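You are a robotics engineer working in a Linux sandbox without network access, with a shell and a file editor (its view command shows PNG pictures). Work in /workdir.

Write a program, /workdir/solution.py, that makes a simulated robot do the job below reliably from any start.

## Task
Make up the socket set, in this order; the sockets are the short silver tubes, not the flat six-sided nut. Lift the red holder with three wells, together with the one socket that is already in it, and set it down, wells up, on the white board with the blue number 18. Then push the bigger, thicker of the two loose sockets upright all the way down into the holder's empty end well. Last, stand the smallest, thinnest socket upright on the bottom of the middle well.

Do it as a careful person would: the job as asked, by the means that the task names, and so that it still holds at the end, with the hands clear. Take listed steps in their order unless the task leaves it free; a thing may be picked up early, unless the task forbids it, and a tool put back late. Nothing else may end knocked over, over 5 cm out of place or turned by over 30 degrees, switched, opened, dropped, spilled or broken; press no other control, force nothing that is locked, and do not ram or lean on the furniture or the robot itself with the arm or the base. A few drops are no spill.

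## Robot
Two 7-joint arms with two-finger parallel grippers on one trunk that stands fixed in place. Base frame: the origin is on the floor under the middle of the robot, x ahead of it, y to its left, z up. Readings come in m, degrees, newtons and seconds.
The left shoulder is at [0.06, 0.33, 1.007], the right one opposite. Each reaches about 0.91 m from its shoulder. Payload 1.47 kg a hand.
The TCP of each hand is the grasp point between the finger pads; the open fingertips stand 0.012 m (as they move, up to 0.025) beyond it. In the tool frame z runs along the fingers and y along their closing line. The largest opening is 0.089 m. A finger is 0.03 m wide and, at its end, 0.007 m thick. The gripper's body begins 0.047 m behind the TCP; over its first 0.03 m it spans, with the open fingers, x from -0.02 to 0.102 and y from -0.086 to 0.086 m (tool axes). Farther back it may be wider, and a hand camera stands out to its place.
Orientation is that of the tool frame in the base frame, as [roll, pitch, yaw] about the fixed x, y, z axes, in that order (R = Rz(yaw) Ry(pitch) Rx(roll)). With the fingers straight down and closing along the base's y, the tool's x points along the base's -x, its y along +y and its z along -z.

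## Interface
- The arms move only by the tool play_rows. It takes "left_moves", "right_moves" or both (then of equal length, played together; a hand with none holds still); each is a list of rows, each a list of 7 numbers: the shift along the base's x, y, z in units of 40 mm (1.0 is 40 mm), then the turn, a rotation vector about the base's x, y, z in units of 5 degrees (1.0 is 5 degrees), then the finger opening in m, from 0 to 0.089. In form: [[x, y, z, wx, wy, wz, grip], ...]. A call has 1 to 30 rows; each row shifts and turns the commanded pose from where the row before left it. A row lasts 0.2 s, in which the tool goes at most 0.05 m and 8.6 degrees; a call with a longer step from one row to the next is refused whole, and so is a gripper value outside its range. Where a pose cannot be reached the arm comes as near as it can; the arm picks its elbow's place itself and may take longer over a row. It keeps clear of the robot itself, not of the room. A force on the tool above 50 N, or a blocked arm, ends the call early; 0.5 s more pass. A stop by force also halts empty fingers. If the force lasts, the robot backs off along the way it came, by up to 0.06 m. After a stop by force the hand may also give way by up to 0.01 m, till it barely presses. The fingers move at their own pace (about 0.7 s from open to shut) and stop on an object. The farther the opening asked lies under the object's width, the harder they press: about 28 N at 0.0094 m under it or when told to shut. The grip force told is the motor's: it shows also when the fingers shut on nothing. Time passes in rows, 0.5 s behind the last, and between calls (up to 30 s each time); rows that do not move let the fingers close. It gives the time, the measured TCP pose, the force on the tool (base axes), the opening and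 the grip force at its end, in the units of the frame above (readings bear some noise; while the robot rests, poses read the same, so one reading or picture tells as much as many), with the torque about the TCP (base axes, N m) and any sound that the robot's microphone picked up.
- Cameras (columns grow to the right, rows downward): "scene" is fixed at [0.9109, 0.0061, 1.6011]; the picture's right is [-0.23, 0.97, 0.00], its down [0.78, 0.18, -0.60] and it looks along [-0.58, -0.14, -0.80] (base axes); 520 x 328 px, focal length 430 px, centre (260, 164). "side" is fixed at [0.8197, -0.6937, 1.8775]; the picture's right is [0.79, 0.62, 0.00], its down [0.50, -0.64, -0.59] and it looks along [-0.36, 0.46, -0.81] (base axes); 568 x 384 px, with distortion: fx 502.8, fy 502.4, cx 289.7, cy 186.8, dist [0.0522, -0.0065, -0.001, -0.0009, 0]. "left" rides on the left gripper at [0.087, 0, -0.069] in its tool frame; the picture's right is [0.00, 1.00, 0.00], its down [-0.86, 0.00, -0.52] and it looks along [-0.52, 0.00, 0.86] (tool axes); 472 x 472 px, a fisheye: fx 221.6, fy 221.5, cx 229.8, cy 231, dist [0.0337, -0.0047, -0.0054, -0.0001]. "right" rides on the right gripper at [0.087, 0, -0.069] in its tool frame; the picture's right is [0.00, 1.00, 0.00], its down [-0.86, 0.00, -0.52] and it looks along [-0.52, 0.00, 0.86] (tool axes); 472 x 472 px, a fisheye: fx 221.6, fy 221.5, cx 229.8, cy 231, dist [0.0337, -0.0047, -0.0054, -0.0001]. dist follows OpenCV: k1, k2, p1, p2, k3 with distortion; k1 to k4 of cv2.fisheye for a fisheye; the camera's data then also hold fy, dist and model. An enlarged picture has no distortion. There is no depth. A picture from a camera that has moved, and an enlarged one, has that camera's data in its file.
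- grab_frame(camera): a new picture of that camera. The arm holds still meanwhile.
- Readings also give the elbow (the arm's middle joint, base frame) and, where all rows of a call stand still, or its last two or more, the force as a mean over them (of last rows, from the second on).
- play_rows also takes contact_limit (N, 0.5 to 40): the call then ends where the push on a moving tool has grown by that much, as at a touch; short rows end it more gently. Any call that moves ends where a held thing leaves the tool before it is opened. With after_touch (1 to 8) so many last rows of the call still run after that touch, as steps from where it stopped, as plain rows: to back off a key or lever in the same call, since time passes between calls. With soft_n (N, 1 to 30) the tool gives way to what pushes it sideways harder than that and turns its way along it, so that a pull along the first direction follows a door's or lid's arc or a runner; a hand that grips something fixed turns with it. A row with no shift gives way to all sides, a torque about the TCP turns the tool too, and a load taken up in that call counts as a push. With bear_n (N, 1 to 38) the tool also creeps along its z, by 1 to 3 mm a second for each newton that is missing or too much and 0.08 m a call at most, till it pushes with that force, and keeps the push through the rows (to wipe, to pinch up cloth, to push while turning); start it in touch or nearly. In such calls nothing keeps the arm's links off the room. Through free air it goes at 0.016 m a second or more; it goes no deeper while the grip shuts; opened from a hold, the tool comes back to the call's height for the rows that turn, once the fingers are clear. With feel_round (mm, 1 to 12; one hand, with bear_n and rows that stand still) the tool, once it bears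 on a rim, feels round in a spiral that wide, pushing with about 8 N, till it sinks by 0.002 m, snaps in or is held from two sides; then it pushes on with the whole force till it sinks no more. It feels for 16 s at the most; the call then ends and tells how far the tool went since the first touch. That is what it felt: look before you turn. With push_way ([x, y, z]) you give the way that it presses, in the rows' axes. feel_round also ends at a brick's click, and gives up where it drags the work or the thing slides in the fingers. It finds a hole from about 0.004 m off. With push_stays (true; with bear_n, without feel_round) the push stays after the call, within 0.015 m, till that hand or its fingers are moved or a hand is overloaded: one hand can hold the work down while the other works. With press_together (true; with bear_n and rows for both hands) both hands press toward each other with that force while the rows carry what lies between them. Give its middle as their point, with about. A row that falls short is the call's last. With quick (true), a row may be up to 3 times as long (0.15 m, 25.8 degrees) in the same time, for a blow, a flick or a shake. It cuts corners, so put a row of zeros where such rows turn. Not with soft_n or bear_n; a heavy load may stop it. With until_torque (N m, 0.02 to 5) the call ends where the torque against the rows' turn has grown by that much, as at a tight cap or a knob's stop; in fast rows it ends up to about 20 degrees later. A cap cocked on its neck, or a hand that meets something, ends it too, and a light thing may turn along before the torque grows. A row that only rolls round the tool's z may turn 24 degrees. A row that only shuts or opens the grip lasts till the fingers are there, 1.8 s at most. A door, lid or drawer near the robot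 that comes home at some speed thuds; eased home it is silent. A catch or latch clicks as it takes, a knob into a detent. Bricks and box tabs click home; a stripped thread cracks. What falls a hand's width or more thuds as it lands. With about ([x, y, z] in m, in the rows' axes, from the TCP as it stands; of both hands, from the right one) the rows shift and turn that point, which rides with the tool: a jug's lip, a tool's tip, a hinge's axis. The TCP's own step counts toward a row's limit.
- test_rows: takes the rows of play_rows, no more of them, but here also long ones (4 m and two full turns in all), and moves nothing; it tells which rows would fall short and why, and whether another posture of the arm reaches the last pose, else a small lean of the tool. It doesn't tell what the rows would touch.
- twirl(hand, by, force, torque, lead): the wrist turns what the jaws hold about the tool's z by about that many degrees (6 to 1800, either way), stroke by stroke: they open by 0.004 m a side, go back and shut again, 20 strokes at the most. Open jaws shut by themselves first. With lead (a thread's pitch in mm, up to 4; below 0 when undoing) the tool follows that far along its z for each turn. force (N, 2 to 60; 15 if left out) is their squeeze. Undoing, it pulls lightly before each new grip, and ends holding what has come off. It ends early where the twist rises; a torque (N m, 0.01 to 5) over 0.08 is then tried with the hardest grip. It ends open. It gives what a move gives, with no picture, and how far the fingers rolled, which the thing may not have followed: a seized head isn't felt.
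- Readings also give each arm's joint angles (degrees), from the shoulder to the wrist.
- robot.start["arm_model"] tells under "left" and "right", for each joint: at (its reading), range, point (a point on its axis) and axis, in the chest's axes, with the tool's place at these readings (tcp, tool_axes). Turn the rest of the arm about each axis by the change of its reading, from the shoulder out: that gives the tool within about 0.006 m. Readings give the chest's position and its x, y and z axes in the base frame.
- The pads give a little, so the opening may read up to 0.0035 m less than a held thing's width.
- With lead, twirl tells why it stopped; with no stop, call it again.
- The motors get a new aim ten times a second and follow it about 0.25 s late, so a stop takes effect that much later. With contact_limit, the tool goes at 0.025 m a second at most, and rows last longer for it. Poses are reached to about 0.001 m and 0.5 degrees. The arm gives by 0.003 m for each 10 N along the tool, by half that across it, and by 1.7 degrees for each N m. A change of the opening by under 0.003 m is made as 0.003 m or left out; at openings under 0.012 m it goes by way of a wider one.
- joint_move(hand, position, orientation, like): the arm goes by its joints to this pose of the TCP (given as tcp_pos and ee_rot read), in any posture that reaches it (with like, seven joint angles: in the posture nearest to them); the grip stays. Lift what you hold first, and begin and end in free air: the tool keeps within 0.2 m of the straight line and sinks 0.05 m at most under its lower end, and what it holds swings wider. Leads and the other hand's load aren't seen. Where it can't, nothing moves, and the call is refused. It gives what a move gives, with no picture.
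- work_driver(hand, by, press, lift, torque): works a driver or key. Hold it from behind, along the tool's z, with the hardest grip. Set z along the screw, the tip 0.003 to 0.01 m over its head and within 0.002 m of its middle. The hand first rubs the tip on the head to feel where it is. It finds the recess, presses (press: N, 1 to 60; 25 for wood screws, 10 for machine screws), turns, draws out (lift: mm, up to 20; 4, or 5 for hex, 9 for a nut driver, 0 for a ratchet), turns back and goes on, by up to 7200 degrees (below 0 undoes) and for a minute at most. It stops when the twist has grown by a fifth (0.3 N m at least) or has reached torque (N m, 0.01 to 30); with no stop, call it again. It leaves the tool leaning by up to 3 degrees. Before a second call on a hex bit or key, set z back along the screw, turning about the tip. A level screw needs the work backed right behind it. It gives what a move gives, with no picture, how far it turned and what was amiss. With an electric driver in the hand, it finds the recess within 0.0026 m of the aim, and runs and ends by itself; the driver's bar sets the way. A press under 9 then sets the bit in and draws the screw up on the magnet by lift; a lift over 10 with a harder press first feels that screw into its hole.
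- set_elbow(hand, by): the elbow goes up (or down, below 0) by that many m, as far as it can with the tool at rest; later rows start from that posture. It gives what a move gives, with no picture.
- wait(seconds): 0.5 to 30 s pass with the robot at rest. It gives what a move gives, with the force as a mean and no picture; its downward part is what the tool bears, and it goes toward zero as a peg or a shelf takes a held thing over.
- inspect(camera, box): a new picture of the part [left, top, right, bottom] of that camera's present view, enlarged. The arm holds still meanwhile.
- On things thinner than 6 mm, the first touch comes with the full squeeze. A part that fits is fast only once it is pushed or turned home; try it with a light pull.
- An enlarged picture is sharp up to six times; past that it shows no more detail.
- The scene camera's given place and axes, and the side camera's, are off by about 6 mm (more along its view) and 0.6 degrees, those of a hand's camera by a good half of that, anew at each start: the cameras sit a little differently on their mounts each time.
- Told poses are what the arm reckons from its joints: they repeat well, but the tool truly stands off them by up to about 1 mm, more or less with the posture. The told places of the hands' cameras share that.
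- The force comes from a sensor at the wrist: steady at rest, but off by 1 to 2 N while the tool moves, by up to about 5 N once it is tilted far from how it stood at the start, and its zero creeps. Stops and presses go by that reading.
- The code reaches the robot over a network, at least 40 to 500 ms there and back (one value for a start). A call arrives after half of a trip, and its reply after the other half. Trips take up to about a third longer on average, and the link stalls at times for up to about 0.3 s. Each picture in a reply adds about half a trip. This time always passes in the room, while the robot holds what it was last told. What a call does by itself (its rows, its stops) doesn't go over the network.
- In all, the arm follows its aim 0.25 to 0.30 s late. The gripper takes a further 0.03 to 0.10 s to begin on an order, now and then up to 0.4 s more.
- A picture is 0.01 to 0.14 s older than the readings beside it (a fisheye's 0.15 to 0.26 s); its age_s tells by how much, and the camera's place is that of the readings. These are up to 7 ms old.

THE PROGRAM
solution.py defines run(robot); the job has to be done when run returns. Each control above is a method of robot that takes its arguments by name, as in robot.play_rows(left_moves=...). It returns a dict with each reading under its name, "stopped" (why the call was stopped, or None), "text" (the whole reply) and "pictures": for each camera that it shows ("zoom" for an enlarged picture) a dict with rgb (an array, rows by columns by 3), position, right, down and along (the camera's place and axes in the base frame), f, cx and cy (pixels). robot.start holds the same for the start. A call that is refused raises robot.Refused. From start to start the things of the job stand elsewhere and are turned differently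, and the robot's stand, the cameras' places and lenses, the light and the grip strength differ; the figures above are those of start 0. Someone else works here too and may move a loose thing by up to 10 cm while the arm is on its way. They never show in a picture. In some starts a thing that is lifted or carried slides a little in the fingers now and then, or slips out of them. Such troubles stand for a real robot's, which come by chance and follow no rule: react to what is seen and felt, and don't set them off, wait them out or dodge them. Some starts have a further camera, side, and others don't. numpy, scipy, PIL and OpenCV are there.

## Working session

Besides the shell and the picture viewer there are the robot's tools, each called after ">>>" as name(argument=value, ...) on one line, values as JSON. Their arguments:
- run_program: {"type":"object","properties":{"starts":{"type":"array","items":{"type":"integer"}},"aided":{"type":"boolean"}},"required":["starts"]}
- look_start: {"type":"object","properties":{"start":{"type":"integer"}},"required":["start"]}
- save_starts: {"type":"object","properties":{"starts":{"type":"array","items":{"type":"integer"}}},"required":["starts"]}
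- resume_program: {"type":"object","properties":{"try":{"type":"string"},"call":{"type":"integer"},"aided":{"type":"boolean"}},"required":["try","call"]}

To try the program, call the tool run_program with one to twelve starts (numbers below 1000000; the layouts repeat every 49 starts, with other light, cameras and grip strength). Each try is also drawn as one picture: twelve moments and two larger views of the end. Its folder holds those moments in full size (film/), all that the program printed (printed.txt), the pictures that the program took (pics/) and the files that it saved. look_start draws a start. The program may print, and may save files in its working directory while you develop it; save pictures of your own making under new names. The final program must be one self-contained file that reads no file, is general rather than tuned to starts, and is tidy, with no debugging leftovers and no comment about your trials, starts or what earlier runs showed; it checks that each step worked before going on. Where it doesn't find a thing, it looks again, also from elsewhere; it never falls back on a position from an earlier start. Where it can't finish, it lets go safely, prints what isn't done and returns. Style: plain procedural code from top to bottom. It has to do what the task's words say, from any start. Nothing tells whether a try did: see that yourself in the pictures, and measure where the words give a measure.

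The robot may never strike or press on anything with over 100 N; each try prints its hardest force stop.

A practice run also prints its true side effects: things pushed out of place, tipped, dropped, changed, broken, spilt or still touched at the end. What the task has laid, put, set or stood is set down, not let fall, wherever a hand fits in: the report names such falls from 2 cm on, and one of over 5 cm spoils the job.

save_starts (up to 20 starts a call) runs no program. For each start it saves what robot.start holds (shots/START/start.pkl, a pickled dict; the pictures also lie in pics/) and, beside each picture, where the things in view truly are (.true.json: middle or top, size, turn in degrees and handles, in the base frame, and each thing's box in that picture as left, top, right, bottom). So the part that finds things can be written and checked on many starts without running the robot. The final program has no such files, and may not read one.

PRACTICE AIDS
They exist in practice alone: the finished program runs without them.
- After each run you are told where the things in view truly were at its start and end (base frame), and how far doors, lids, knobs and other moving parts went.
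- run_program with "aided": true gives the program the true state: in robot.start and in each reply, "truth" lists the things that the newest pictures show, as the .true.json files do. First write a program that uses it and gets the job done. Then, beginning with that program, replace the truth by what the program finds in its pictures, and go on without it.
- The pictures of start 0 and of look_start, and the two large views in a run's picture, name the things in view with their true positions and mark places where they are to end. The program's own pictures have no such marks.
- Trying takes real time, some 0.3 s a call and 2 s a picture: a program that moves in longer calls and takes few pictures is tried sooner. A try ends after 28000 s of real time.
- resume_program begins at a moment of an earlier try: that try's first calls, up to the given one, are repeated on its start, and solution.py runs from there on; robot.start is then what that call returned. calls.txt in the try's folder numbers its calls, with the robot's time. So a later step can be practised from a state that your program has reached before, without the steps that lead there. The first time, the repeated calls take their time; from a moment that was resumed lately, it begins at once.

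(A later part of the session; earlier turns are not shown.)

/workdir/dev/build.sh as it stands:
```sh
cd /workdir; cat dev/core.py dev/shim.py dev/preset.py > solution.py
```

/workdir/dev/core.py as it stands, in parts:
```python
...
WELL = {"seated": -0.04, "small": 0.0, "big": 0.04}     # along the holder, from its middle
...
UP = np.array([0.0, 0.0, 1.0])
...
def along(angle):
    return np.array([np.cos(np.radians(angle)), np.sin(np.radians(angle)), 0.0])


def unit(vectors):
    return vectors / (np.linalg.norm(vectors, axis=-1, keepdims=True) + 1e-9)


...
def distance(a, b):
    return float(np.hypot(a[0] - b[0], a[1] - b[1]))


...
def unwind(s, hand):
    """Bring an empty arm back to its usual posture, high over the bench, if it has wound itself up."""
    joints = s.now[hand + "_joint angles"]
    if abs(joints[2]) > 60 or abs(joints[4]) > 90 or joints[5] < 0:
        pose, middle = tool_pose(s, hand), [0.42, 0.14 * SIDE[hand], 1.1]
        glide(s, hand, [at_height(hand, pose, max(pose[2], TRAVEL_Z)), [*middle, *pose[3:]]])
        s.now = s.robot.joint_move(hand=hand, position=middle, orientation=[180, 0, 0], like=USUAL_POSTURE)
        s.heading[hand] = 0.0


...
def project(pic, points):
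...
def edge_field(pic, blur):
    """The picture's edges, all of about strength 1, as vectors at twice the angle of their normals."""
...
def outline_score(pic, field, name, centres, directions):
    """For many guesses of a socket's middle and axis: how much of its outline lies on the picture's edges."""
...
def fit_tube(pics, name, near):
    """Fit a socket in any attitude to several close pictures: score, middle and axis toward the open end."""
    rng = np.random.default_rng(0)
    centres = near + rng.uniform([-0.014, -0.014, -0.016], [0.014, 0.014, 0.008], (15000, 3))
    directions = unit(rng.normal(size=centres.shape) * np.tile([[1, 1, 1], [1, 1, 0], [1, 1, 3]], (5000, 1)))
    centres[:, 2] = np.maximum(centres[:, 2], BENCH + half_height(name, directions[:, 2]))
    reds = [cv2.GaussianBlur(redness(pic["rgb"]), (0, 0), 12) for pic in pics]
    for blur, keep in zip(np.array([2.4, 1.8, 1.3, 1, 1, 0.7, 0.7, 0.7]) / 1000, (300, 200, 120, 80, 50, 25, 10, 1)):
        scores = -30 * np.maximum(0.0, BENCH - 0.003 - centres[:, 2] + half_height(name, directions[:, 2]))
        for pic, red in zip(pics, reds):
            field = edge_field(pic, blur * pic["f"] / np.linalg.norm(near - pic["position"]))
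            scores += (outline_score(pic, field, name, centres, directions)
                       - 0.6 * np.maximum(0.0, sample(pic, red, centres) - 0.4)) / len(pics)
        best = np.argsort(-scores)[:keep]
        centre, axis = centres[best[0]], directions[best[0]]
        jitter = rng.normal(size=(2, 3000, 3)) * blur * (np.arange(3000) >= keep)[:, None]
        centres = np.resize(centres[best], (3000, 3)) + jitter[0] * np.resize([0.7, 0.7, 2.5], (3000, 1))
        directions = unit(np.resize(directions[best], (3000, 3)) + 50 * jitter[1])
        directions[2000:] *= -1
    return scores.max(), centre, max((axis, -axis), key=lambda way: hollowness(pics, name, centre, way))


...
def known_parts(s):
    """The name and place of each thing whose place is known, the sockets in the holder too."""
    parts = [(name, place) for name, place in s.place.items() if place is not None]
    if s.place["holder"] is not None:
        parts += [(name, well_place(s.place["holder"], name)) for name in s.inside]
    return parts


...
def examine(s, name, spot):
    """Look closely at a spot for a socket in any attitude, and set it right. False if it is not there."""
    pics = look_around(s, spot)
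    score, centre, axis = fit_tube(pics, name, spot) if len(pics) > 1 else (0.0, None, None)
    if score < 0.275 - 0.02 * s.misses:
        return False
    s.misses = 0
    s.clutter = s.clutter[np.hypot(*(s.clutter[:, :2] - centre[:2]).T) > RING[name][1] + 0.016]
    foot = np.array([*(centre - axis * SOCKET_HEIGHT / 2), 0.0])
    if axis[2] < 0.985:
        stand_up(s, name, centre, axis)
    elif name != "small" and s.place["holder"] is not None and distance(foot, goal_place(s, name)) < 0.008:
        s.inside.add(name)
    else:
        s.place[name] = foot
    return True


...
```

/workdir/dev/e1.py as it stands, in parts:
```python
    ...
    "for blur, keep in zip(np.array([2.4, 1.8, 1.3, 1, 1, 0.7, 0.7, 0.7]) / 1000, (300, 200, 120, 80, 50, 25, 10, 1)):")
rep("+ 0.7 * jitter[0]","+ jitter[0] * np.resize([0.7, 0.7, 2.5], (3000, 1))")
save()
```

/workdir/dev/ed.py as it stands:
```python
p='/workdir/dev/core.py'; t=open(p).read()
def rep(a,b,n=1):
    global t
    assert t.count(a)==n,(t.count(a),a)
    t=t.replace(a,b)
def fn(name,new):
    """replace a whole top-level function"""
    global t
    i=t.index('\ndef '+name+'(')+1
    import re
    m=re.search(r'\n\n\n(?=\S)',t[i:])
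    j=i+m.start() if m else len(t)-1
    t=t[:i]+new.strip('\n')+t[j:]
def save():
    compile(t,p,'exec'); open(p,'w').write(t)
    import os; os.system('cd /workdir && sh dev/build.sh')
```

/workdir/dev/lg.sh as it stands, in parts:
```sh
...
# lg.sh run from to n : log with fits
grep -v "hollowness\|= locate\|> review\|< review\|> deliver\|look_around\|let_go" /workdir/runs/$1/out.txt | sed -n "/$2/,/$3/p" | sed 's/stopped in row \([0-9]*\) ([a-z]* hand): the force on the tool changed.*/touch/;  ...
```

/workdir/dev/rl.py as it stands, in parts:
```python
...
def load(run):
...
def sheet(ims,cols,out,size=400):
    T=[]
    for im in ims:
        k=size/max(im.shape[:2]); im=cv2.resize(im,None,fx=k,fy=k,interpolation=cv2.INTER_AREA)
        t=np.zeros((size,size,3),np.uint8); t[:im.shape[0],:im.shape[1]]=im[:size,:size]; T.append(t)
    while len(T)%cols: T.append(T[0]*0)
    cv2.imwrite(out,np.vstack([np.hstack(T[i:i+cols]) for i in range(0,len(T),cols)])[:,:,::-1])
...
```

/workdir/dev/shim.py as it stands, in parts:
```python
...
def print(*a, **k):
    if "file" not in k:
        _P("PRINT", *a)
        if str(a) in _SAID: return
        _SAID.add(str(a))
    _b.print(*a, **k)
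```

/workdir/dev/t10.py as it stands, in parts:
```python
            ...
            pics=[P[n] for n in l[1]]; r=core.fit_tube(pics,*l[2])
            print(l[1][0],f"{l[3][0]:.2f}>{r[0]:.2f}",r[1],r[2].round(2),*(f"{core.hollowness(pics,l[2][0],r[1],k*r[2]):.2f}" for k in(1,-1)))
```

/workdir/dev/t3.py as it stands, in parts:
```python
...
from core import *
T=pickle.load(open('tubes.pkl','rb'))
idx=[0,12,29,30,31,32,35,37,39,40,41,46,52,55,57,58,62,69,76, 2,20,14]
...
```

>>> run_program(starts=[4,5,9,11,16,18], aided=true)

```text
start 4: the program ran to its end; ended at 455 s after 185 calls; force stops 0; side effects: none; picture: runs/025_start4/film.png
truly, at the start (base frame, m): socket holder middle [0.608, 0.156, 0.788], turned 52.0 degrees; number board middle [0.52, -0.324, 0.786], turned 92.0 degrees; socket middle [0.505, -0.016, 0.797], turned 163.0 degrees; near socket well top [0.64, 0.131, 0.783], turned 52.0 degrees; socket middle [0.778, 0.098, 0.797], turned 17.0 degrees; middle socket well top [0.608, 0.156, 0.783], turned 52.0 degrees; socket middle [0.576, 0.18, 0.8], turned 52.0 degrees; nut middle [0.61, -0.13, 0.786], turned -90.0 degrees; torch battery middle [0.69, -0.21, 0.81], turned -90.0 degrees; new spark plug middle [0.71, -0.075, 0.829], turned -90.0 degrees; bolt middle [0.637, -0.308, 0.787], turned 160.0 degrees; torch battery middle [0.69, -0.27, 0.81], turned -90.0 degrees; bolt middle [0.637, -0.353, 0.787], turned 160.0 degrees; old spark plug middle [0.71, 0.015, 0.829], turned -90.0 degrees; cylinder head middle [0.71, -0.03, 0.799], turned -90.0 degrees
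truly, at the end (base frame, m): socket holder middle [0.521, -0.324, 0.8], turned 32.0 degrees; number board middle [0.52, -0.324, 0.786], turned 92.0 degrees; socket middle [0.542, -0.358, 0.812], turned -114.0 degrees; near socket well top [0.542, -0.358, 0.795], turned 32.0 degrees; socket middle [0.52, -0.325, 0.813], turned -31.0 degrees; middle socket well top [0.521, -0.324, 0.795], turned 32.0 degrees; crane boom middle [0.695, 0.763, 1.135], slid to -0.0 (shut 0.0, open 0.09)
truly, parts that move: crane pump lever turns from 0 (shut) to 40 (open) degrees: -0 at the start, -0 to -0 on the way, -0 at the end; battery tester contact arm turns from 0 (shut) to 100 (open) degrees: 100 at the start, 100 to 100 on the way, 100 at the end; crane boom slides from 0 (shut) to 90 (open) mm: -0 at the start, -0 to -0 on the way, -0 at the end; battery tester test button slides from 0 (shut) to 5 (open) mm: -0 at the start, -0 to -0 on the way, -0 at the end; bearing packer lid turns from 0 (shut) to 100 (open) degrees: -0 at the start, -0 to -0 on the way, -0 at the end
The socket set is made up.

start 5: the program ran to its end; ended at 1186 s after 629 calls; force stops 0; side effects: none; picture: runs/025_start5/film.png
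truly, at the start (base frame, m): socket holder middle [0.56, 0.153, 0.788], turned 85.0 degrees; number board middle [0.398, -0.181, 0.786], turned 82.0 degrees; socket middle [0.372, 0.109, 0.797], turned -74.0 degrees; near socket well top [0.6, 0.149, 0.783], turned 85.0 degrees; socket middle [0.571, 0.092, 0.797], turned 99.0 degrees; middle socket well top [0.56, 0.153, 0.783], turned 85.0 degrees; nut middle [0.61, -0.08, 0.786], turned -90.0 degrees; torch battery middle [0.69, -0.16, 0.81], turned -90.0 degrees; bolt middle [0.637, -0.258, 0.787], turned 160.0 degrees; new spark plug middle [0.71, -0.025, 0.829], turned -90.0 degrees; torch battery middle [0.69, -0.22, 0.81], turned -90.0 degrees; socket middle [0.52, 0.157, 0.8], turned 85.0 degrees; bolt middle [0.637, -0.303, 0.787], turned 160.0 degrees; cylinder head middle [0.71, 0.02, 0.799], turned -90.0 degrees; old spark plug middle [0.71, 0.065, 0.829], turned -90.0 degrees; battery tester test button middle [0.817, -0.24, 0.811], slid to -0.0 (shut 0.0, open 0.005)
truly, at the end (base frame, m): socket holder middle [0.402, -0.18, 0.8], turned 31.0 degrees; number board middle [0.398, -0.181, 0.786], turned 82.0 degrees; socket middle [0.423, -0.214, 0.812], turned -108.0 degrees; near socket well top [0.423, -0.214, 0.795], turned 31.0 degrees; socket middle [0.403, -0.18, 0.812], turned 61.0 degrees; middle socket well top [0.402, -0.18, 0.795], turned 31.0 degrees; crane boom middle [0.695, 0.813, 1.135], slid to -0.0 (shut 0.0, open 0.09)
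truly, parts that move: battery tester test button slides from 0 (shut) to 5 (open) mm: -0 at the start, -0 to -0 on the way, -0 at the end; battery tester contact arm turns from 0 (shut) to 100 (open) degrees: 100 at the start, 100 to 100 on the way, 100 at the end; crane pump lever turns from 0 (shut) to 40 (open) degrees: -0 at the start, -0 to -0 on the way, -0 at the end; crane boom slides from 0 (shut) to 90 (open) mm: -0 at the start, -0 to -0 on the way, -0 at the end
Trouble: stopped in row 8 (right hand): the held thing left the tool
Trouble: stopped in row 15 (right hand): the held thing left the tool
Trouble: stopped in row 7 (right hand): the held thing left the tool
Trouble: stopped in row 4 (right hand): the held thing left the tool
Trouble: stopped in row 16 (right hand): the held thing left the tool
The socket set is made up.

start 9: the program ran to its end; ended at 517 s after 232 calls; force stops 0; side effects: none; picture: runs/025_start9/film.png
truly, at the start (base frame, m): socket holder middle [0.4, 0.12, 0.788], turned -138.0 degrees; number board middle [0.378, -0.17, 0.786], turned -98.0 degrees; socket middle [0.29, 0.036, 0.797], turned -98.0 degrees; near socket well top [0.373, 0.15, 0.783], turned -138.0 degrees; socket middle [0.784, -0.003, 0.797], turned -170.0 degrees; middle socket well top [0.4, 0.12, 0.783], turned -138.0 degrees; socket middle [0.427, 0.09, 0.8], turned -138.0 degrees; nut middle [0.56, -0.13, 0.786], turned -90.0 degrees; new spark plug middle [0.66, -0.075, 0.829], turned -90.0 degrees; torch battery middle [0.64, -0.21, 0.81], turned -90.0 degrees; old spark plug middle [0.66, 0.015, 0.829], turned -90.0 degrees; cylinder head middle [0.66, -0.03, 0.799], turned -90.0 degrees; bolt middle [0.587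, -0.308, 0.787], turned 160.0 degrees; torch battery middle [0.64, -0.27, 0.81], turned -90.0 degrees; bolt middle [0.587, -0.353, 0.787], turned 160.0 degrees
truly, at the end (base frame, m): socket holder middle [0.378, -0.168, 0.8], turned -150.0 degrees; number board middle [0.378, -0.17, 0.786], turned -98.0 degrees; socket middle [0.358, -0.134, 0.812], turned -115.0 degrees; near socket well top [0.358, -0.134, 0.795], turned -150.0 degrees; socket middle [0.377, -0.168, 0.813], turned 154.0 degrees; middle socket well top [0.378, -0.168, 0.795], turned -150.0 degrees; crane boom middle [0.645, 0.763, 1.135], slid to -0.0 (shut 0.0, open 0.09); dry ball bearing middle [0.6, -0.52, 0.787], turned -90.0 degrees
truly, parts that move: battery tester contact arm turns from 0 (shut) to 100 (open) degrees: 100 at the start, 100 to 100 on the way, 100 at the end; battery tester test button slides from 0 (shut) to 5 (open) mm: -0 at the start, -0 to -0 on the way, -0 at the end; crane pump lever turns from 0 (shut) to 40 (open) degrees: -0 at the start, -0 to -0 on the way, -0 at the end; crane boom slides from 0 (shut) to 90 (open) mm: -0 at the start, -0 to -0 on the way, -0 at the end
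The socket set is made up.

start 11: the program ran to its end; ended at 297 s after 150 calls; force stops 0; side effects: none; picture: runs/025_start11/film.png
truly, at the start (base frame, m): socket holder middle [0.471, 0.124, 0.788], turned 119.0 degrees; number board middle [0.481, -0.286, 0.786], turned 113.0 degrees; socket middle [0.49, -0.063, 0.797], turned -142.0 degrees; near socket well top [0.506, 0.143, 0.783], turned 119.0 degrees; socket middle [0.653, -0.241, 0.797], turned 115.0 degrees; middle socket well top [0.471, 0.124, 0.783], turned 119.0 degrees; socket middle [0.436, 0.105, 0.8], turned 119.0 degrees; nut middle [0.66, -0.18, 0.786], turned -90.0 degrees; torch battery middle [0.74, -0.26, 0.81], turned -90.0 degrees; bolt middle [0.687, -0.358, 0.787], turned 160.0 degrees; new spark plug middle [0.76, -0.125, 0.829], turned -90.0 degrees; torch battery middle [0.74, -0.32, 0.81], turned -90.0 degrees; bolt middle [0.687, -0.403, 0.787], turned 160.0 degrees; old spark plug middle [0.76, -0.035, 0.829], turned -90.0 degrees; cylinder head middle [0.76, -0.08, 0.799], turned -90.0 degrees
truly, at the end (base frame, m): socket holder middle [0.48, -0.283, 0.8], turned 90.0 degrees; number board middle [0.481, -0.286, 0.786], turned 113.0 degrees; socket middle [0.52, -0.283, 0.812], turned -173.0 degrees; near socket well top [0.52, -0.283, 0.795], turned 90.0 degrees; socket middle [0.48, -0.283, 0.813], turned -176.0 degrees; middle socket well top [0.48, -0.283, 0.795], turned 90.0 degrees; crane boom middle [0.745, 0.713, 1.135], slid to -0.0 (shut 0.0, open 0.09)
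truly, parts that move: crane pump lever turns from 0 (shut) to 40 (open) degrees: -0 at the start, -0 to -0 on the way, -0 at the end; battery tester test button slides from 0 (shut) to 5 (open) mm: -0 at the start, -0 to -0 on the way, -0 at the end; crane boom slides from 0 (shut) to 90 (open) mm: -0 at the start, -0 to -0 on the way, -0 at the end; battery tester contact arm turns from 0 (shut) to 100 (open) degrees: 100 at the start, 100 to 100 on the way, 100 at the end
The socket set is made up.

start 16: the program ran to its end; ended at 314 s after 152 calls; force stops 0; side effects: none; picture: runs/025_start16/film.png
truly, at the start (base frame, m): socket holder middle [0.499, 0.147, 0.788], turned 178.0 degrees; number board middle [0.472, -0.19, 0.786], turned -82.0 degrees; socket middle [0.561, -0.009, 0.797], turned 30.0 degrees; near socket well top [0.501, 0.187, 0.783], turned 178.0 degrees; socket middle [0.626, 0.089, 0.797], turned 130.0 degrees; middle socket well top [0.499, 0.147, 0.783], turned 178.0 degrees; nut middle [0.61, -0.13, 0.786], turned -90.0 degrees; socket middle [0.498, 0.107, 0.8], turned 178.0 degrees; torch battery middle [0.69, -0.21, 0.81], turned -90.0 degrees; bolt middle [0.637, -0.308, 0.787], turned 160.0 degrees; torch battery middle [0.69, -0.27, 0.81], turned -90.0 degrees; new spark plug middle [0.71, -0.075, 0.829], turned -90.0 degrees; bolt middle [0.637, -0.353, 0.787], turned 160.0 degrees; cylinder head middle [0.71, -0.03, 0.799], turned -90.0 degrees; old spark plug middle [0.71, 0.015, 0.829], turned -90.0 degrees; battery tester test button middle [0.817, -0.29, 0.811], slid to -0.0 (shut 0.0, open 0.005)
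truly, at the end (base frame, m): socket holder middle [0.473, -0.192, 0.8], turned 105.0 degrees; number board middle [0.472, -0.19, 0.786], turned -82.0 degrees; socket middle [0.511, -0.182, 0.812], turned -105.0 degrees; near socket well top [0.511, -0.182, 0.795], turned 105.0 degrees; socket middle [0.471, -0.194, 0.813], turned -172.0 degrees; middle socket well top [0.473, -0.192, 0.795], turned 105.0 degrees; crane boom middle [0.695, 0.763, 1.135], slid to -0.0 (shut 0.0, open 0.09)
truly, parts that move: battery tester test button slides from 0 (shut) to 5 (open) mm: -0 at the start, -0 to -0 on the way, -0 at the end; crane pump lever turns from 0 (shut) to 40 (open) degrees: -0 at the start, -0 to -0 on the way, -0 at the end; battery tester contact arm turns from 0 (shut) to 100 (open) degrees: 100 at the start, 100 to 100 on the way, 100 at the end; crane boom slides from 0 (shut) to 90 (open) mm: -0 at the start, -0 to -0 on the way, -0 at the end
The socket set is made up.

start 18: the program ran to its end; ended at 324 s after 171 calls; force stops 0; side effects: none; picture: runs/025_start18/film.png
truly, at the start (base frame, m): socket holder middle [0.524, 0.181, 0.788], turned -70.0 degrees; number board middle [0.574, -0.335, 0.786], turned -42.0 degrees; socket middle [0.597, 0.055, 0.797], turned 54.0 degrees; near socket well top [0.487, 0.167, 0.783], turned -70.0 degrees; socket middle [0.844, -0.217, 0.797], turned 58.0 degrees; middle socket well top [0.524, 0.181, 0.783], turned -70.0 degrees; socket middle [0.562, 0.195, 0.8], turned -70.0 degrees; nut middle [0.71, -0.18, 0.786], turned -90.0 degrees; new spark plug middle [0.81, -0.125, 0.829], turned -90.0 degrees; torch battery middle [0.79, -0.26, 0.81], turned -90.0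 degrees; old spark plug middle [0.81, -0.035, 0.829], turned -90.0 degrees; bolt middle [0.737, -0.358, 0.787], turned 160.0 degrees
truly, at the end (base frame, m): socket holder middle [0.572, -0.335, 0.8], turned -90.0 degrees; number board middle [0.574, -0.335, 0.786], turned -42.0 degrees; socket middle [0.532, -0.335, 0.812], turned 12.0 degrees; near socket well top [0.532, -0.335, 0.795], turned -90.0 degrees; socket middle [0.572, -0.336, 0.813], turned 51.0 degrees; middle socket well top [0.572, -0.335, 0.795], turned -90.0 degrees
truly, parts that move: crane pump lever turns from 0 (shut) to 40 (open) degrees: -0 at the start, -0 to -0 on the way, -0 at the end; battery tester contact arm turns from 0 (shut) to 100 (open) degrees: 100 at the start, 100 to 100 on the way, 100 at the end; battery tester test button slides from 0 (shut) to 5 (open) mm: -0 at the start, -0 to -0 on the way, -0 at the end
The socket set is made up.
```

```bash
cd /workdir; python dev/audit.py 025; grep "fit_tube" runs/024_start1/out.txt runs/025_start*/out.txt | sed 's/(pic[0-9, pic]*)/pics/; s/  */ /g; s/.out.txt//; s/runs.//' | cut -c1-170; cd dev; cat > t2.py <<'E'
import pickle,rl,cv2,core
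from core import *
L,P=rl.load('024_start1'); T=[l for l in L if l[0]=='fit_tube']
ims=[]
for l in (T[1],T[2]):
    sc,c,a=l[3]
    f=unit(np.cross(a,UP)); sp=Rotation.from_rotvec(np.outer(np.arange(0,360,10),a),degrees=True).apply(f)
    for n in l[1]:
        p=P[n]; im=p['rgb'].copy(); 
        for q,col in ((c+a*.017+sp*.0135,(0,255,0)),(c-a*.017+sp*.012,(0,0,255))):
            for uv in project(p,q): cv2.circle(im,tuple(int(v) for v in uv),2,col,-1)
        ims.append(im)
rl.sheet(ims,4,'m1.png',330)
E
python t2.py
```

```text
025_start4 surveys 1 holder,l,-36,18>18,D big,r,40,0>0,D small,l,-60,15>15,R small,r,30,0>0,D | ring biH116:0.0 smH149:0.0 smH174:0.38 | block ho181:0.28 ho173:0.44 bo182:0.5 | press ['0.8532'] | j3 48 | rim 0 early [] unwound 0 nofollow 0
025_start5 surveys 7 holder,l,-4,0>0,D big,r,50,0>0,D big,r,-20,-35>55,R big,r,5,5>5,L big,r,25,-30>60,R big,r,22,-30>60,R big,r,40,0>0,D big,r,35,-30>60,R big,r,40,0>0,D small,l,-20,0>0,D | ring biH421:0.0 biH585:0.0 smH618:0.42 | block ho625:0.31 ho617:0.44 ho79:0.5 | press ['0.8542'] | j3 88 | rim 0 early [] unwound 3 nofollow 0
025_start9 surveys 2 holder,l,-48,0>0,D big,l,-50,0>0,D big,l,-40,0>0,D small,l,-30,22>22,R small,l,-40,0>0,D | ring smH200:0.0 biH169:0.21 bi101:0.29 | block ho82:0.44 ho94:0.44 ho228:0.44 | press ['0.8545'] | j3 49 | rim 0 early [] unwound 0 nofollow 0
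025_start11 surveys 1 holder,r,28,0>0,D big,r,30,0>0,D small,r,-70,0>0,D | ring biH109:0.28 smH139:0.43 bi146:0.89 | block ho91:0.34 ho78:0.44 ho108:0.44 | press ['0.854'] | j3 73 | rim 0 early [] unwound 1 nofollow 0
025_start16 surveys 1 holder,r,88,0>0,D big,l,-30,0>0,D small,l,-40,2>2,D | ring smH141:0.0 biH111:0.42 bi119:0.91 | block ho75:0.44 ho78:0.47 ho90:0.5 | press ['0.8537'] | j3 53 | rim 0 early [] unwound 0 nofollow 0
025_start18 surveys 1 holder,r,20,0>0,D big,r,40,0>0,D small,r,10,18>18,R small,r,10,0>0,D | ring smH138:0.0 biH109:0.21 smH159:0.38 | block ho158:0.44 ho167:0.44 ho78:0.47 | press ['0.8539'] | j3 50 | rim 0 early [] unwound 0 nofollow 0
024_start1: 388.5 = fit_tube(pics, seated, [0.4120 0.0072 0.8090]) -> (0.3296, [0.4139 0.0080 0.7960], [-0.0101 0.0015 -0.9999]) [1.4s]
024_start1: 451.9 = fit_tube(pics, seated, [0.4800 0.1200 0.7934]) -> (0.2409, [0.4778 0.1139 0.7962], [-0.8469 0.5317 -0.0037]) [1.3s]
024_start1: 553.7 = fit_tube(pics, seated, [0.4789 0.1184 0.7950]) -> (0.2455, [0.4776 0.1152 0.7969], [-0.8785 0.4747 0.0540]) [1.3s]
024_start1: 565.8 = fit_tube(pics, seated, [0.4181 -0.1033 0.7933]) -> (0.1107, [0.4283 -0.0923 0.7975], [0.8655 0.4997 0.0359]) [1.9s]
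024_start1: 587.2 = fit_tube(pics, seated, [0.4144 0.0312 0.8055]) -> (0.184, [0.4298 0.0336 0.7984], [0.2969 -0.1645 0.9406]) [1.4s]
024_start1: 609.2 = fit_tube(pics, seated, [0.6400 0.1130 0.8055]) -> (0.1406, [0.6153 0.1103 0.8015], [-0.9998 -0.0037 0.0183]) [1.7s]
024_start1: 621.8 = fit_tube(pics, seated, [0.4128 -0.1462 0.8100]) -> (0.1359, [0.3865 -0.1608 0.7979], [0.5076 -0.8611 -0.0296]) [1.9s]
024_start1: 643.1 = fit_tube(pics, seated, [0.4474 -0.1261 0.8100]) -> (0.1186, [0.4286 -0.0992 0.8099], [-0.8671 -0.4981 -0.0001]) [1.5s]
024_start1: 652.2 = fit_tube(pics, seated, [0.4820 -0.1060 0.8100]) -> (0.1826, [0.5017 -0.1338 0.8052], [0.8643 0.4982 0.0696]) [1.4s]
024_start1: 763.7 = fit_tube(pics, seated, [0.4789 0.1190 0.7950]) -> (0.2765, [0.4790 0.1185 0.7917], [-0.8710 0.4893 0.0439]) [1.4s]
025_start5: 354.1 = fit_tube(pics, big, [0.5240 -0.0519 0.7985]) -> (0.3659, [0.5263 -0.0497 0.7935], [0.9423 -0.3347 -0.0039]) [1.7s]
025_start5: 494.0 = fit_tube(pics, big, [0.5238 0.0138 0.8020]) -> (0.3326, [0.5235 0.0120 0.7926], [0.9965 0.0834 0.0006]) [1.9s]
025_start5: 638.3 = fit_tube(pics, big, [0.4803 0.0152 0.7950]) -> (0.4057, [0.4821 0.0133 0.7925], [0.7693 0.6386 -0.0162]) [1.3s]
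025_start5: 778.7 = fit_tube(pics, big, [0.4797 0.0168 0.7985]) -> (0.3177, [0.4824 0.0127 0.7910], [0.9279 0.3728 -0.0063]) [1.2s]
025_start5: 954.2 = fit_tube(pics, big, [0.5191 -0.0590 0.7985]) -> (0.3339, [0.5196 -0.0625 0.7932], [0.8158 0.5773 -0.0346]) [1.6s]
```

View /workdir/dev/m1.png

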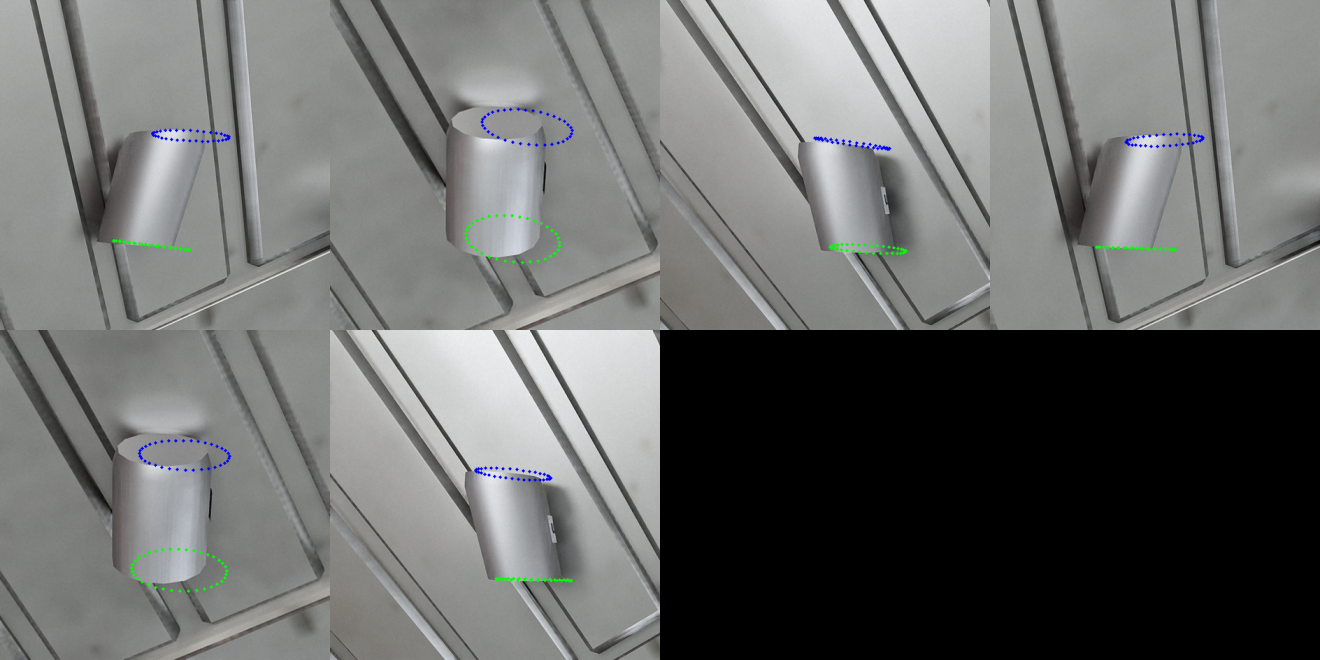

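```bash
cd /workdir/dev; cat > t4.py <<'E'
import pickle,rl,cv2,core
from core import *
L,P=rl.load('024_start1'); T=[l for l in L if l[0]=='fit_tube']
TT=pickle.load(open('tubes.pkl','rb'))
C=[([P[n] for n in T[i][1]],'seated',T[i][3],np.array([.4815,.12,.793]),along(152)) for i in (1,2,9)]
C.append((TT[39]['pics'],'big',TT[39]['res'],np.array([.56,-.26,.793]),along(188)))
rng=np.random.default_rng(0)
def local(pics,name,c,a,blur):
    F=[edge_field(p,blur*p['f']/np.linalg.norm(c-p['position'])) for p in pics]
    for sd in (.0008,.0005,.0003):
        cs=c+rng.normal(size=(1500,3))*sd; ds=unit(a+rng.normal(size=(1500,3))*sd*40); cs[0],ds[0]=c,a
        sc=sum(outline_score(p,f,name,cs,ds) for p,f in zip(pics,F))/len(pics); c,a=cs[sc.argmax()],ds[sc.argmax()]
    return sc.max(),c
for pics,name,res,c,a in C:
    print('px/mm',round(pics[0]['f']/np.linalg.norm(c-pics[0]['position'])/1000,1))
    for blur in (.0018,.001,.0007,.0005,.00035):
        t=local(pics,name,c,a,blur); f=local(pics,name,res[1],res[2],blur)
        print('  ',blur,'true %.2f'%t[0],t[1].round(4),'found %.2f'%f[0],f[1].round(4))
E
python t4.py
```

```text
px/mm 2.9
   0.0018 true 0.26 [0.4811 0.1198 0.7934] found 0.29 [0.4784 0.1142 0.7977]
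   0.001 true 0.27 [0.4811 0.1197 0.7938] found 0.27 [0.4778 0.1138 0.7978]
   0.0007 true 0.29 [0.4806 0.1205 0.7926] found 0.23 [0.4779 0.1139 0.7977]
   0.0005 true 0.31 [0.4806 0.1204 0.7924] found 0.20 [0.4776 0.1135 0.7962]
   0.00035 true 0.39 [0.4807 0.1204 0.7925] found 0.17 [0.4784 0.1143 0.7953]
px/mm 2.9
   0.0018 true 0.26 [0.4804 0.1204 0.7928] found 0.30 [0.4775 0.1148 0.7972]
   0.001 true 0.31 [0.4804 0.1205 0.7926] found 0.29 [0.4776 0.1151 0.7967]
   0.0007 true 0.33 [0.4804 0.1204 0.7926] found 0.25 [0.4775 0.1151 0.7967]
   0.0005 true 0.35 [0.4804 0.1204 0.7927] found 0.22 [0.4775 0.1151 0.7966]
   0.00035 true 0.44 [0.4803 0.1205 0.7925] found 0.19 [0.4775 0.1152 0.7971]
px/mm 2.9
   0.0018 true 0.27 [0.4806 0.1208 0.7927] found 0.29 [0.4781 0.1166 0.7937]
   0.001 true 0.32 [0.4806 0.1208 0.7923] found 0.32 [0.4806 0.1208 0.7926]
   0.0007 true 0.33 [0.4806 0.1209 0.7925] found 0.27 [0.4791 0.1189 0.7915]
   0.0005 true 0.34 [0.4807 0.1209 0.7924] found 0.32 [0.4804 0.1206 0.7919]
   0.00035 true 0.43 [0.4806 0.1208 0.7924] found 0.29 [0.4791 0.1191 0.7914]
px/mm 2.9
   0.0018 true 0.30 [ 0.5598 -0.2605  0.7931] found 0.34 [ 0.5587 -0.2551  0.7923]
   0.001 true 0.33 [ 0.5598 -0.2602  0.7931] found 0.33 [ 0.5585 -0.2548  0.7925]
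   0.0007 true 0.34 [ 0.5599 -0.2601  0.7929] found 0.29 [ 0.5585 -0.2547  0.7927]
   0.0005 true 0.34 [ 0.5602 -0.26    0.7932] found 0.25 [ 0.5584 -0.2544  0.792 ]
   0.00035 true 0.40 [ 0.5601 -0.26    0.7932] found 0.24 [ 0.5584 -0.2545  0.7918]
```

```bash
cd /workdir/dev; cat > t3.py <<'E'
import pickle,sys,inspect,core,time,rl
from core import *
T=pickle.load(open('tubes.pkl','rb'))
L,P=rl.load('024_start1'); X=[l for l in L if l[0]=='fit_tube']
for i in (1,2,9,4,8): T.append(dict(pics=[P[n] for n in X[i][1]],name='seated',near=X[i][2][1],res=X[i][3]))
n=len(T)
idx=[0,12,29,30,31,32,35,37,39,40,41,46,52,55,57,58,59,61,62,69,n-5,n-4,n-3, 2,20,14,23,4,10,n-2,n-1]
base=inspect.getsource(core.fit_tube)
old="for blur, keep in zip(np.array([2.4, 1.8, 1.3, 1, 1, 0.7, 0.7, 0.7]) / 1000, (300, 200, 120, 80, 50, 25, 10, 1)):"
def var(bl,kp,cell):
    s=base.replace(old,f"for blur, keep in zip(np.array({bl}) / 1000, {kp}):")
    s=s.replace("        best = np.argsort(-scores)[:keep]\n",f"""        order = np.argsort(-scores)
        best = order[np.sort(np.unique(np.round(centres[order] / {cell}), axis=0, return_index=True)[1])[:keep]]
""").replace("jitter[0] * np.resize([0.7, 0.7, 2.5], (3000, 1))","0.7 * jitter[0]")
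    return s
V={'a':var([2,1.4,1,.7,.7,.5,.35,.35,.35],(300,200,120,60,30,15,5,2,1),0.002),
   'b':var([2,1.4,1,.7,.5,.5,.35,.35,.35],(300,200,150,100,40,20,8,3,1),0.0015)}
print('    ',' '.join(f'{i:4d}' for i in idx))
for k,src in V.items():
    exec(src,vars(core)); t=time.time()
    R=[core.fit_tube(T[i]['pics'],T[i]['name'],T[i]['near']) for i in idx]
    print(f'{k:4s}',' '.join(f"{r[0]:.2f}" for r in R),round((time.time()-t)/len(idx),1),flush=True); print('    ',' '.join(f"{r[2]@T[i]['res'][2]:4.1f}" for r,i in zip(R,idx)))
    print('    ',' '.join(f"{np.linalg.norm(r[1]-T[i]['res'][1])*1000:4.1f}" for r,i in zip(R,idx)))
E
python t3.py
```

```text
        0   12   29   30   31   32   35   37   39   40   41   46   52   55   57   58   59   61   62   69   77   78   79    2   20   14   23    4   10   80   81
a    0.49 0.48 0.35 0.39 0.54 0.35 0.60 0.51 0.42 0.43 0.44 0.39 0.36 0.36 0.38 0.34 0.63 0.35 0.30 0.35 0.39 0.37 0.43 0.18 0.19 0.16 0.17 0.17 0.15 0.17 0.08 1.2
      1.0  1.0  1.0  1.0  1.0  1.0  1.0  1.0  1.0  1.0  1.0  1.0  1.0  1.0  1.0  1.0  1.0  1.0  0.8  1.0  1.0  1.0  1.0 -1.0  1.0 -0.0  0.2  0.4 -0.4  1.0 -0.4
      0.8  0.4  3.0  0.3  1.4  0.4  0.3  5.1  5.5  0.3  0.3  0.7  1.2  0.4  1.8  0.5  0.4  0.1  5.6  1.2  7.9  7.4  2.9  2.7  4.9 11.8 39.6 28.7 28.3  1.3 44.8
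b    0.49 0.48 0.37 0.38 0.54 0.35 0.60 0.51 0.41 0.43 0.42 0.42 0.35 0.36 0.38 0.34 0.63 0.35 0.33 0.35 0.39 0.37 0.43 0.19 0.19 0.19 0.17 0.14 0.14 0.18 0.09 1.2
      1.0  1.0  1.0  1.0  1.0  1.0  1.0  1.0  1.0  1.0  1.0  1.0  1.0  1.0  1.0  1.0  1.0  1.0  0.8  1.0  1.0  1.0  1.0 -1.0  1.0 -0.9 -0.1  0.5  0.5  1.0  0.2
      0.7  0.5  3.0  0.3  1.3  0.5  0.3  5.0  5.5  0.3  0.3  0.6  1.2  0.3  0.5  0.6  0.4  0.1  6.5  1.1  8.0  7.4  2.9  3.8  5.0  8.7 41.9 28.7 27.0  2.3 45.4
```

```bash
cd /workdir/dev; cat > e1.py <<'E'
from ed import *
rep("for blur, keep in zip(np.array([2.4, 1.8, 1.3, 1, 1, 0.7, 0.7, 0.7]) / 1000, (300, 200, 120, 80, 50, 25, 10, 1)):",
    "blurs = np.array([2, 1.4, 1, 0.7, 0.5, 0.5, 0.35, 0.35, 0.35]) / 1000\n    for blur, keep in zip(blurs, (300, 200, 150, 100, 40, 20, 8, 3, 1)):")
rep("        best = np.argsort(-scores)[:keep]\n","""        order = np.argsort(-scores)                     # one guess a cell, so that a shadow cannot crowd out the rest
        best = order[np.sort(np.unique(np.round(centres[order] / 0.0015), axis=0, return_index=True)[1])[:keep]]
""")
rep("jitter[0] * np.resize([0.7, 0.7, 2.5], (3000, 1))","0.7 * jitter[0]")
rep("""    if score < 0.275 - 0.02 * s.misses:
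        return False
""","""    if score < 0.26 - 0.02 * s.misses or \\
            any(other in WELL and distance(place, centre) < 0.01 for other, place in known_parts(s)):
        return False
""")
save()
E
python e1.py; cp core.py core_v6.py; cat preset.py
```

```text
(no output)
```

>>> run_program(starts=[19,22,24,26,27,28,29], aided=true)

```text
start 19: the program ran to its end; ended at 426 s after 215 calls; force stops 0; side effects: none; picture: runs/026_start19/film.png
truly, at the start (base frame, m): socket holder middle [0.553, 0.119, 0.788], turned -98.0 degrees; number board middle [0.551, -0.177, 0.786], turned -175.0 degrees; socket middle [0.477, 0.007, 0.797], turned 141.0 degrees; near socket well top [0.513, 0.125, 0.783], turned -98.0 degrees; socket middle [0.725, 0.082, 0.797], turned -81.0 degrees; middle socket well top [0.553, 0.119, 0.783], turned -98.0 degrees; socket middle [0.593, 0.113, 0.8], turned -98.0 degrees
truly, at the end (base frame, m): socket holder middle [0.553, -0.178, 0.8], turned -75.0 degrees; number board middle [0.551, -0.177, 0.786], turned -175.0 degrees; socket middle [0.514, -0.188, 0.812], turned 115.0 degrees; near socket well top [0.514, -0.188, 0.795], turned -75.0 degrees; socket middle [0.552, -0.18, 0.813], turned -47.0 degrees; middle socket well top [0.553, -0.178, 0.795], turned -75.0 degrees
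truly, parts that move: crane pump lever turns from 0 (shut) to 40 (open) degrees: -0 at the start, -0 to -0 on the way, -0 at the end; battery tester contact arm turns from 0 (shut) to 100 (open) degrees: 100 at the start, 100 to 100 on the way, 100 at the end; battery tester test button slides from 0 (shut) to 5 (open) mm: -0 at the start, -0 to -0 on the way, -0 at the end
The socket set is made up.

start 22: the program ran to its end; ended at 373 s after 159 calls; force stops 0; side effects: none; picture: runs/026_start22/film.png
truly, at the start (base frame, m): socket holder middle [0.587, 0.19, 0.788], turned 75.0 degrees; number board middle [0.531, -0.289, 0.786], turned 31.0 degrees; socket middle [0.523, 0.003, 0.797], turned 45.0 degrees; near socket well top [0.626, 0.179, 0.783], turned 75.0 degrees; socket middle [0.703, -0.196, 0.797], turned -141.0 degrees; middle socket well top [0.587, 0.19, 0.783], turned 75.0 degrees; socket middle [0.548, 0.2, 0.8], turned 75.0 degrees; nut middle [0.71, -0.13, 0.786], turned -90.0 degrees; old spark plug middle [0.81, 0.015, 0.829], turned -90.0 degrees; bolt middle [0.737, -0.308, 0.787], turned 160.0 degrees
truly, at the end (base frame, m): socket holder middle [0.538, -0.286, 0.8], turned 44.0 degrees; number board middle [0.531, -0.289, 0.786], turned 31.0 degrees; socket middle [0.565, -0.315, 0.812], turned 138.0 degrees; near socket well top [0.565, -0.315, 0.795], turned 44.0 degrees; socket middle [0.537, -0.286, 0.813], turned -118.0 degrees; middle socket well top [0.538, -0.286, 0.795], turned 44.0 degrees
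truly, parts that move: crane pump lever turns from 0 (shut) to 40 (open) degrees: -0 at the start, -0 to -0 on the way, -0 at the end; battery tester contact arm turns from 0 (shut) to 100 (open) degrees: 100 at the start, 100 to 100 on the way, 100 at the end; battery tester test button slides from 0 (shut) to 5 (open) mm: -0 at the start, -0 to -0 on the way, -0 at the end
The socket set is made up.

start 24: the program ran to its end; ended at 319 s after 150 calls; force stops 0; side effects: none; picture: runs/026_start24/film.png
truly, at the start (base frame, m): socket holder middle [0.503, 0.205, 0.788], turned 99.0 degrees; number board middle [0.553, -0.293, 0.786], turned 79.0 degrees; socket middle [0.532, 0.016, 0.797], turned 65.0 degrees; near socket well top [0.543, 0.211, 0.783], turned 99.0 degrees; socket middle [0.66, -0.143, 0.797], turned -120.0 degrees; middle socket well top [0.503, 0.205, 0.783], turned 99.0 degrees; socket middle [0.463, 0.199, 0.8], turned 99.0 degrees; nut middle [0.71, -0.13, 0.786], turned -90.0 degrees; new spark plug middle [0.81, -0.075, 0.829], turned -90.0 degrees; torch battery middle [0.79, -0.21, 0.81], turned -90.0 degrees; bolt middle [0.737, -0.308, 0.787], turned 160.0 degrees; old spark plug middle [0.81, 0.015, 0.829], turned -90.0 degrees; torch battery middle [0.79, -0.27, 0.81], turned -90.0 degrees; cylinder head middle [0.81, -0.03, 0.799], turned -90.0 degrees
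truly, at the end (base frame, m): socket holder middle [0.551, -0.296, 0.8], turned 90.0 degrees; number board middle [0.553, -0.293, 0.786], turned 79.0 degrees; socket middle [0.592, -0.296, 0.812], turned 13.0 degrees; near socket well top [0.591, -0.296, 0.795], turned 90.0 degrees; socket middle [0.551, -0.295, 0.813], turned -120.0 degrees; middle socket well top [0.551, -0.296, 0.795], turned 90.0 degrees
truly, parts that move: crane pump lever turns from 0 (shut) to 40 (open) degrees: -0 at the start, -0 to -0 on the way, -0 at the end; battery tester contact arm turns from 0 (shut) to 100 (open) degrees: 100 at the start, 100 to 100 on the way, 100 at the end; battery tester test button slides from 0 (shut) to 5 (open) mm: -0 at the start, -0 to -0 on the way, -0 at the end
The socket set is made up.

start 26: the program ran to its end; ended at 383 s after 176 calls; force stops 0; side effects: none; picture: runs/026_start26/film.png
truly, at the start (base frame, m): socket holder middle [0.818, 0.162, 0.788], turned 66.0 degrees; number board middle [0.587, -0.113, 0.786], turned -84.0 degrees; socket middle [0.607, 0.037, 0.797], turned -2.0 degrees; near socket well top [0.855, 0.146, 0.783], turned 66.0 degrees; socket middle [0.831, -0.162, 0.797], turned -38.0 degrees; middle socket well top [0.818, 0.162, 0.783], turned 66.0 degrees; nut middle [0.71, -0.13, 0.786], turned -90.0 degrees
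truly, at the end (base frame, m): socket holder middle [0.589, -0.112, 0.8], turned 46.0 degrees; number board middle [0.587, -0.113, 0.786], turned -84.0 degrees; socket middle [0.617, -0.14, 0.812], turned 53.0 degrees; near socket well top [0.617, -0.14, 0.795], turned 46.0 degrees; socket middle [0.589, -0.111, 0.813], turned -162.0 degrees; middle socket well top [0.589, -0.112, 0.795], turned 46.0 degrees
truly, parts that move: crane pump lever turns from 0 (shut) to 40 (open) degrees: -0 at the start, -0 to -0 on the way, -0 at the end; battery tester contact arm turns from 0 (shut) to 100 (open) degrees: 100 at the start, 100 to 100 on the way, 100 at the end; battery tester test button slides from 0 (shut) to 5 (open) mm: -0 at the start, -0 to -0 on the way, -0 at the end
The socket set is made up.

start 27: the program ran to its end; ended at 695 s after 380 calls; force stops 0; side effects: none; picture: runs/026_start27/film.png
truly, at the start (base frame, m): socket holder middle [0.586, 0.096, 0.788], turned 87.0 degrees; number board middle [0.541, -0.317, 0.786], turned 97.0 degrees; socket middle [0.425, -0.026, 0.797], turned -6.0 degrees; near socket well top [0.626, 0.094, 0.783], turned 87.0 degrees; socket middle [0.638, -0.091, 0.797], turned -160.0 degrees; middle socket well top [0.586, 0.096, 0.783], turned 87.0 degrees; socket middle [0.546, 0.098, 0.8], turned 87.0 degrees; nut middle [0.66, -0.18, 0.786], turned -90.0 degrees; bolt middle [0.687, -0.358, 0.787], turned 160.0 degrees; torch battery middle [0.74, -0.26, 0.81], turned -90.0 degrees; bolt middle [0.687, -0.403, 0.787], turned 160.0 degrees; torch battery middle [0.74, -0.32, 0.81], turned -90.0 degrees
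truly, at the end (base frame, m): socket holder middle [0.54, -0.314, 0.8], turned 90.0 degrees; number board middle [0.541, -0.317, 0.786], turned 97.0 degrees; socket middle [0.58, -0.314, 0.812], turned -149.0 degrees; near socket well top [0.58, -0.314, 0.795], turned 90.0 degrees; socket middle [0.54, -0.314, 0.813], turned 180.0 degrees; middle socket well top [0.54, -0.314, 0.795], turned 90.0 degrees; crane boom middle [0.745, 0.713, 1.135], slid to -0.0 (shut 0.0, open 0.09); socket middle [0.5, -0.313, 0.812], turned 90.0 degrees
truly, parts that move: crane pump lever turns from 0 (shut) to 40 (open) degrees: -0 at the start, -0 to -0 on the way, -0 at the end; battery tester contact arm turns from 0 (shut) to 100 (open) degrees: 100 at the start, 100 to 100 on the way, 100 at the end; crane boom slides from 0 (shut) to 90 (open) mm: -0 at the start, -0 to -0 on the way, -0 at the end; battery tester test button slides from 0 (shut) to 5 (open) mm: -0 at the start, -0 to -0 on the way, -0 at the end
Trouble: stopped in row 13 (right hand): the held thing left the tool
Trouble: stopped in row 8 (right hand): the held thing left the tool
Trouble: stopped in row 9 (right hand): the held thing left the tool
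The socket set is made up.

start 28: the program ran to its end; ended at 332 s after 159 calls; force stops 0; side effects: none; picture: runs/026_start28/film.png
truly, at the start (base frame, m): socket holder middle [0.664, 0.161, 0.788], turned 131.0 degrees; number board middle [0.444, -0.191, 0.786], turned -179.0 degrees; socket middle [0.429, -0.055, 0.797], turned 121.0 degrees; near socket well top [0.694, 0.187, 0.783], turned 131.0 degrees; socket middle [0.685, -0.219, 0.797], turned 27.0 degrees; middle socket well top [0.664, 0.161, 0.783], turned 131.0 degrees; bolt middle [0.687, -0.308, 0.787], turned 160.0 degrees; nut middle [0.66, -0.13, 0.786], turned -90.0 degrees; bolt middle [0.687, -0.353, 0.787], turned 160.0 degrees; torch battery middle [0.74, -0.27, 0.81], turned -90.0 degrees; torch battery middle [0.74, -0.21, 0.81], turned -90.0 degrees; socket middle [0.634, 0.135, 0.8], turned 131.0 degrees; new spark plug middle [0.76, -0.075, 0.829], turned -90.0 degrees; cylinder head middle [0.76, -0.03, 0.799], turned -90.0 degrees; dry ball bearing middle [0.7, -0.52, 0.787], turned -90.0 degrees; old spark plug middle [0.76, 0.015, 0.829], turned -90.0 degrees
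truly, at the end (base frame, m): socket holder middle [0.447, -0.192, 0.8], turned 31.0 degrees; number board middle [0.444, -0.191, 0.786], turned -179.0 degrees; socket middle [0.467, -0.227, 0.812], turned -157.0 degrees; near socket well top [0.467, -0.227, 0.795], turned 31.0 degrees; socket middle [0.446, -0.191, 0.813], turned -31.0 degrees; middle socket well top [0.447, -0.192, 0.795], turned 31.0 degrees; crane boom middle [0.745, 0.763, 1.135], slid to -0.0 (shut 0.0, open 0.09)
truly, parts that move: crane pump lever turns from 0 (shut) to 40 (open) degrees: -0 at the start, -0 to -0 on the way, -0 at the end; battery tester contact arm turns from 0 (shut) to 100 (open) degrees: 100 at the start, 100 to 100 on the way, 100 at the end; crane boom slides from 0 (shut) to 90 (open) mm: -0 at the start, -0 to -0 on the way, -0 at the end; battery tester test button slides from 0 (shut) to 5 (open) mm: -0 at the start, -0 to -0 on the way, -0 at the end
The socket set is made up.

start 29: the program ran to its end; ended at 322 s after 154 calls; force stops 0; side effects: none; picture: runs/026_start29/film.png
truly, at the start (base frame, m): socket holder middle [0.544, 0.204, 0.788], turned -87.0 degrees; number board middle [0.463, -0.365, 0.786], turned 98.0 degrees; socket middle [0.398, 0.088, 0.797], turned -120.0 degrees; near socket well top [0.504, 0.202, 0.783], turned -87.0 degrees; socket middle [0.779, -0.191, 0.797], turned -93.0 degrees; middle socket well top [0.544, 0.204, 0.783], turned -87.0 degrees; socket middle [0.584, 0.206, 0.8], turned -87.0 degrees; nut middle [0.66, -0.13, 0.786], turned -90.0 degrees; old spark plug middle [0.76, 0.015, 0.829], turned -90.0 degrees; bolt middle [0.687, -0.308, 0.787], turned 160.0 degrees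; torch battery middle [0.74, -0.21, 0.81], turned -90.0 degrees; torch battery middle [0.74, -0.27, 0.81], turned -90.0 degrees; bolt middle [0.687, -0.353, 0.787], turned 160.0 degrees; cylinder head middle [0.76, -0.03, 0.799], turned -90.0 degrees; new spark plug middle [0.76, -0.075, 0.829], turned -90.0 degrees; crane pump lever middle [0.64, 0.413, 0.635], turned to -0.0 degrees (shut 0.0, open 40.0)
truly, at the end (base frame, m): socket holder middle [0.462, -0.362, 0.8], turned -91.0 degrees; number board middle [0.463, -0.365, 0.786], turned 98.0 degrees; socket middle [0.422, -0.361, 0.812], turned -171.0 degrees; near socket well top [0.422, -0.361, 0.795], turned -91.0 degrees; socket middle [0.463, -0.361, 0.813], turned -114.0 degrees; middle socket well top [0.462, -0.362, 0.795], turned -91.0 degrees; socket middle [0.503, -0.362, 0.812], turned -91.0 degrees; crane boom middle [0.745, 0.763, 1.135], slid to -0.0 (shut 0.0, open 0.09)
truly, parts that move: crane pump lever turns from 0 (shut) to 40 (open) degrees: -0 at the start, -0 to -0 on the way, -0 at the end; battery tester contact arm turns from 0 (shut) to 100 (open) degrees: 100 at the start, 100 to 100 on the way, 100 at the end; crane boom slides from 0 (shut) to 90 (open) mm: -0 at the start, -0 to -0 on the way, -0 at the end; battery tester test button slides from 0 (shut) to 5 (open) mm: -0 at the start, -0 to -0 on the way, -0 at the end; bearing packer lid turns from 0 (shut) to 100 (open) degrees: -0 at the start, -0 to -0 on the way, -0 at the end
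The socket set is made up.
```

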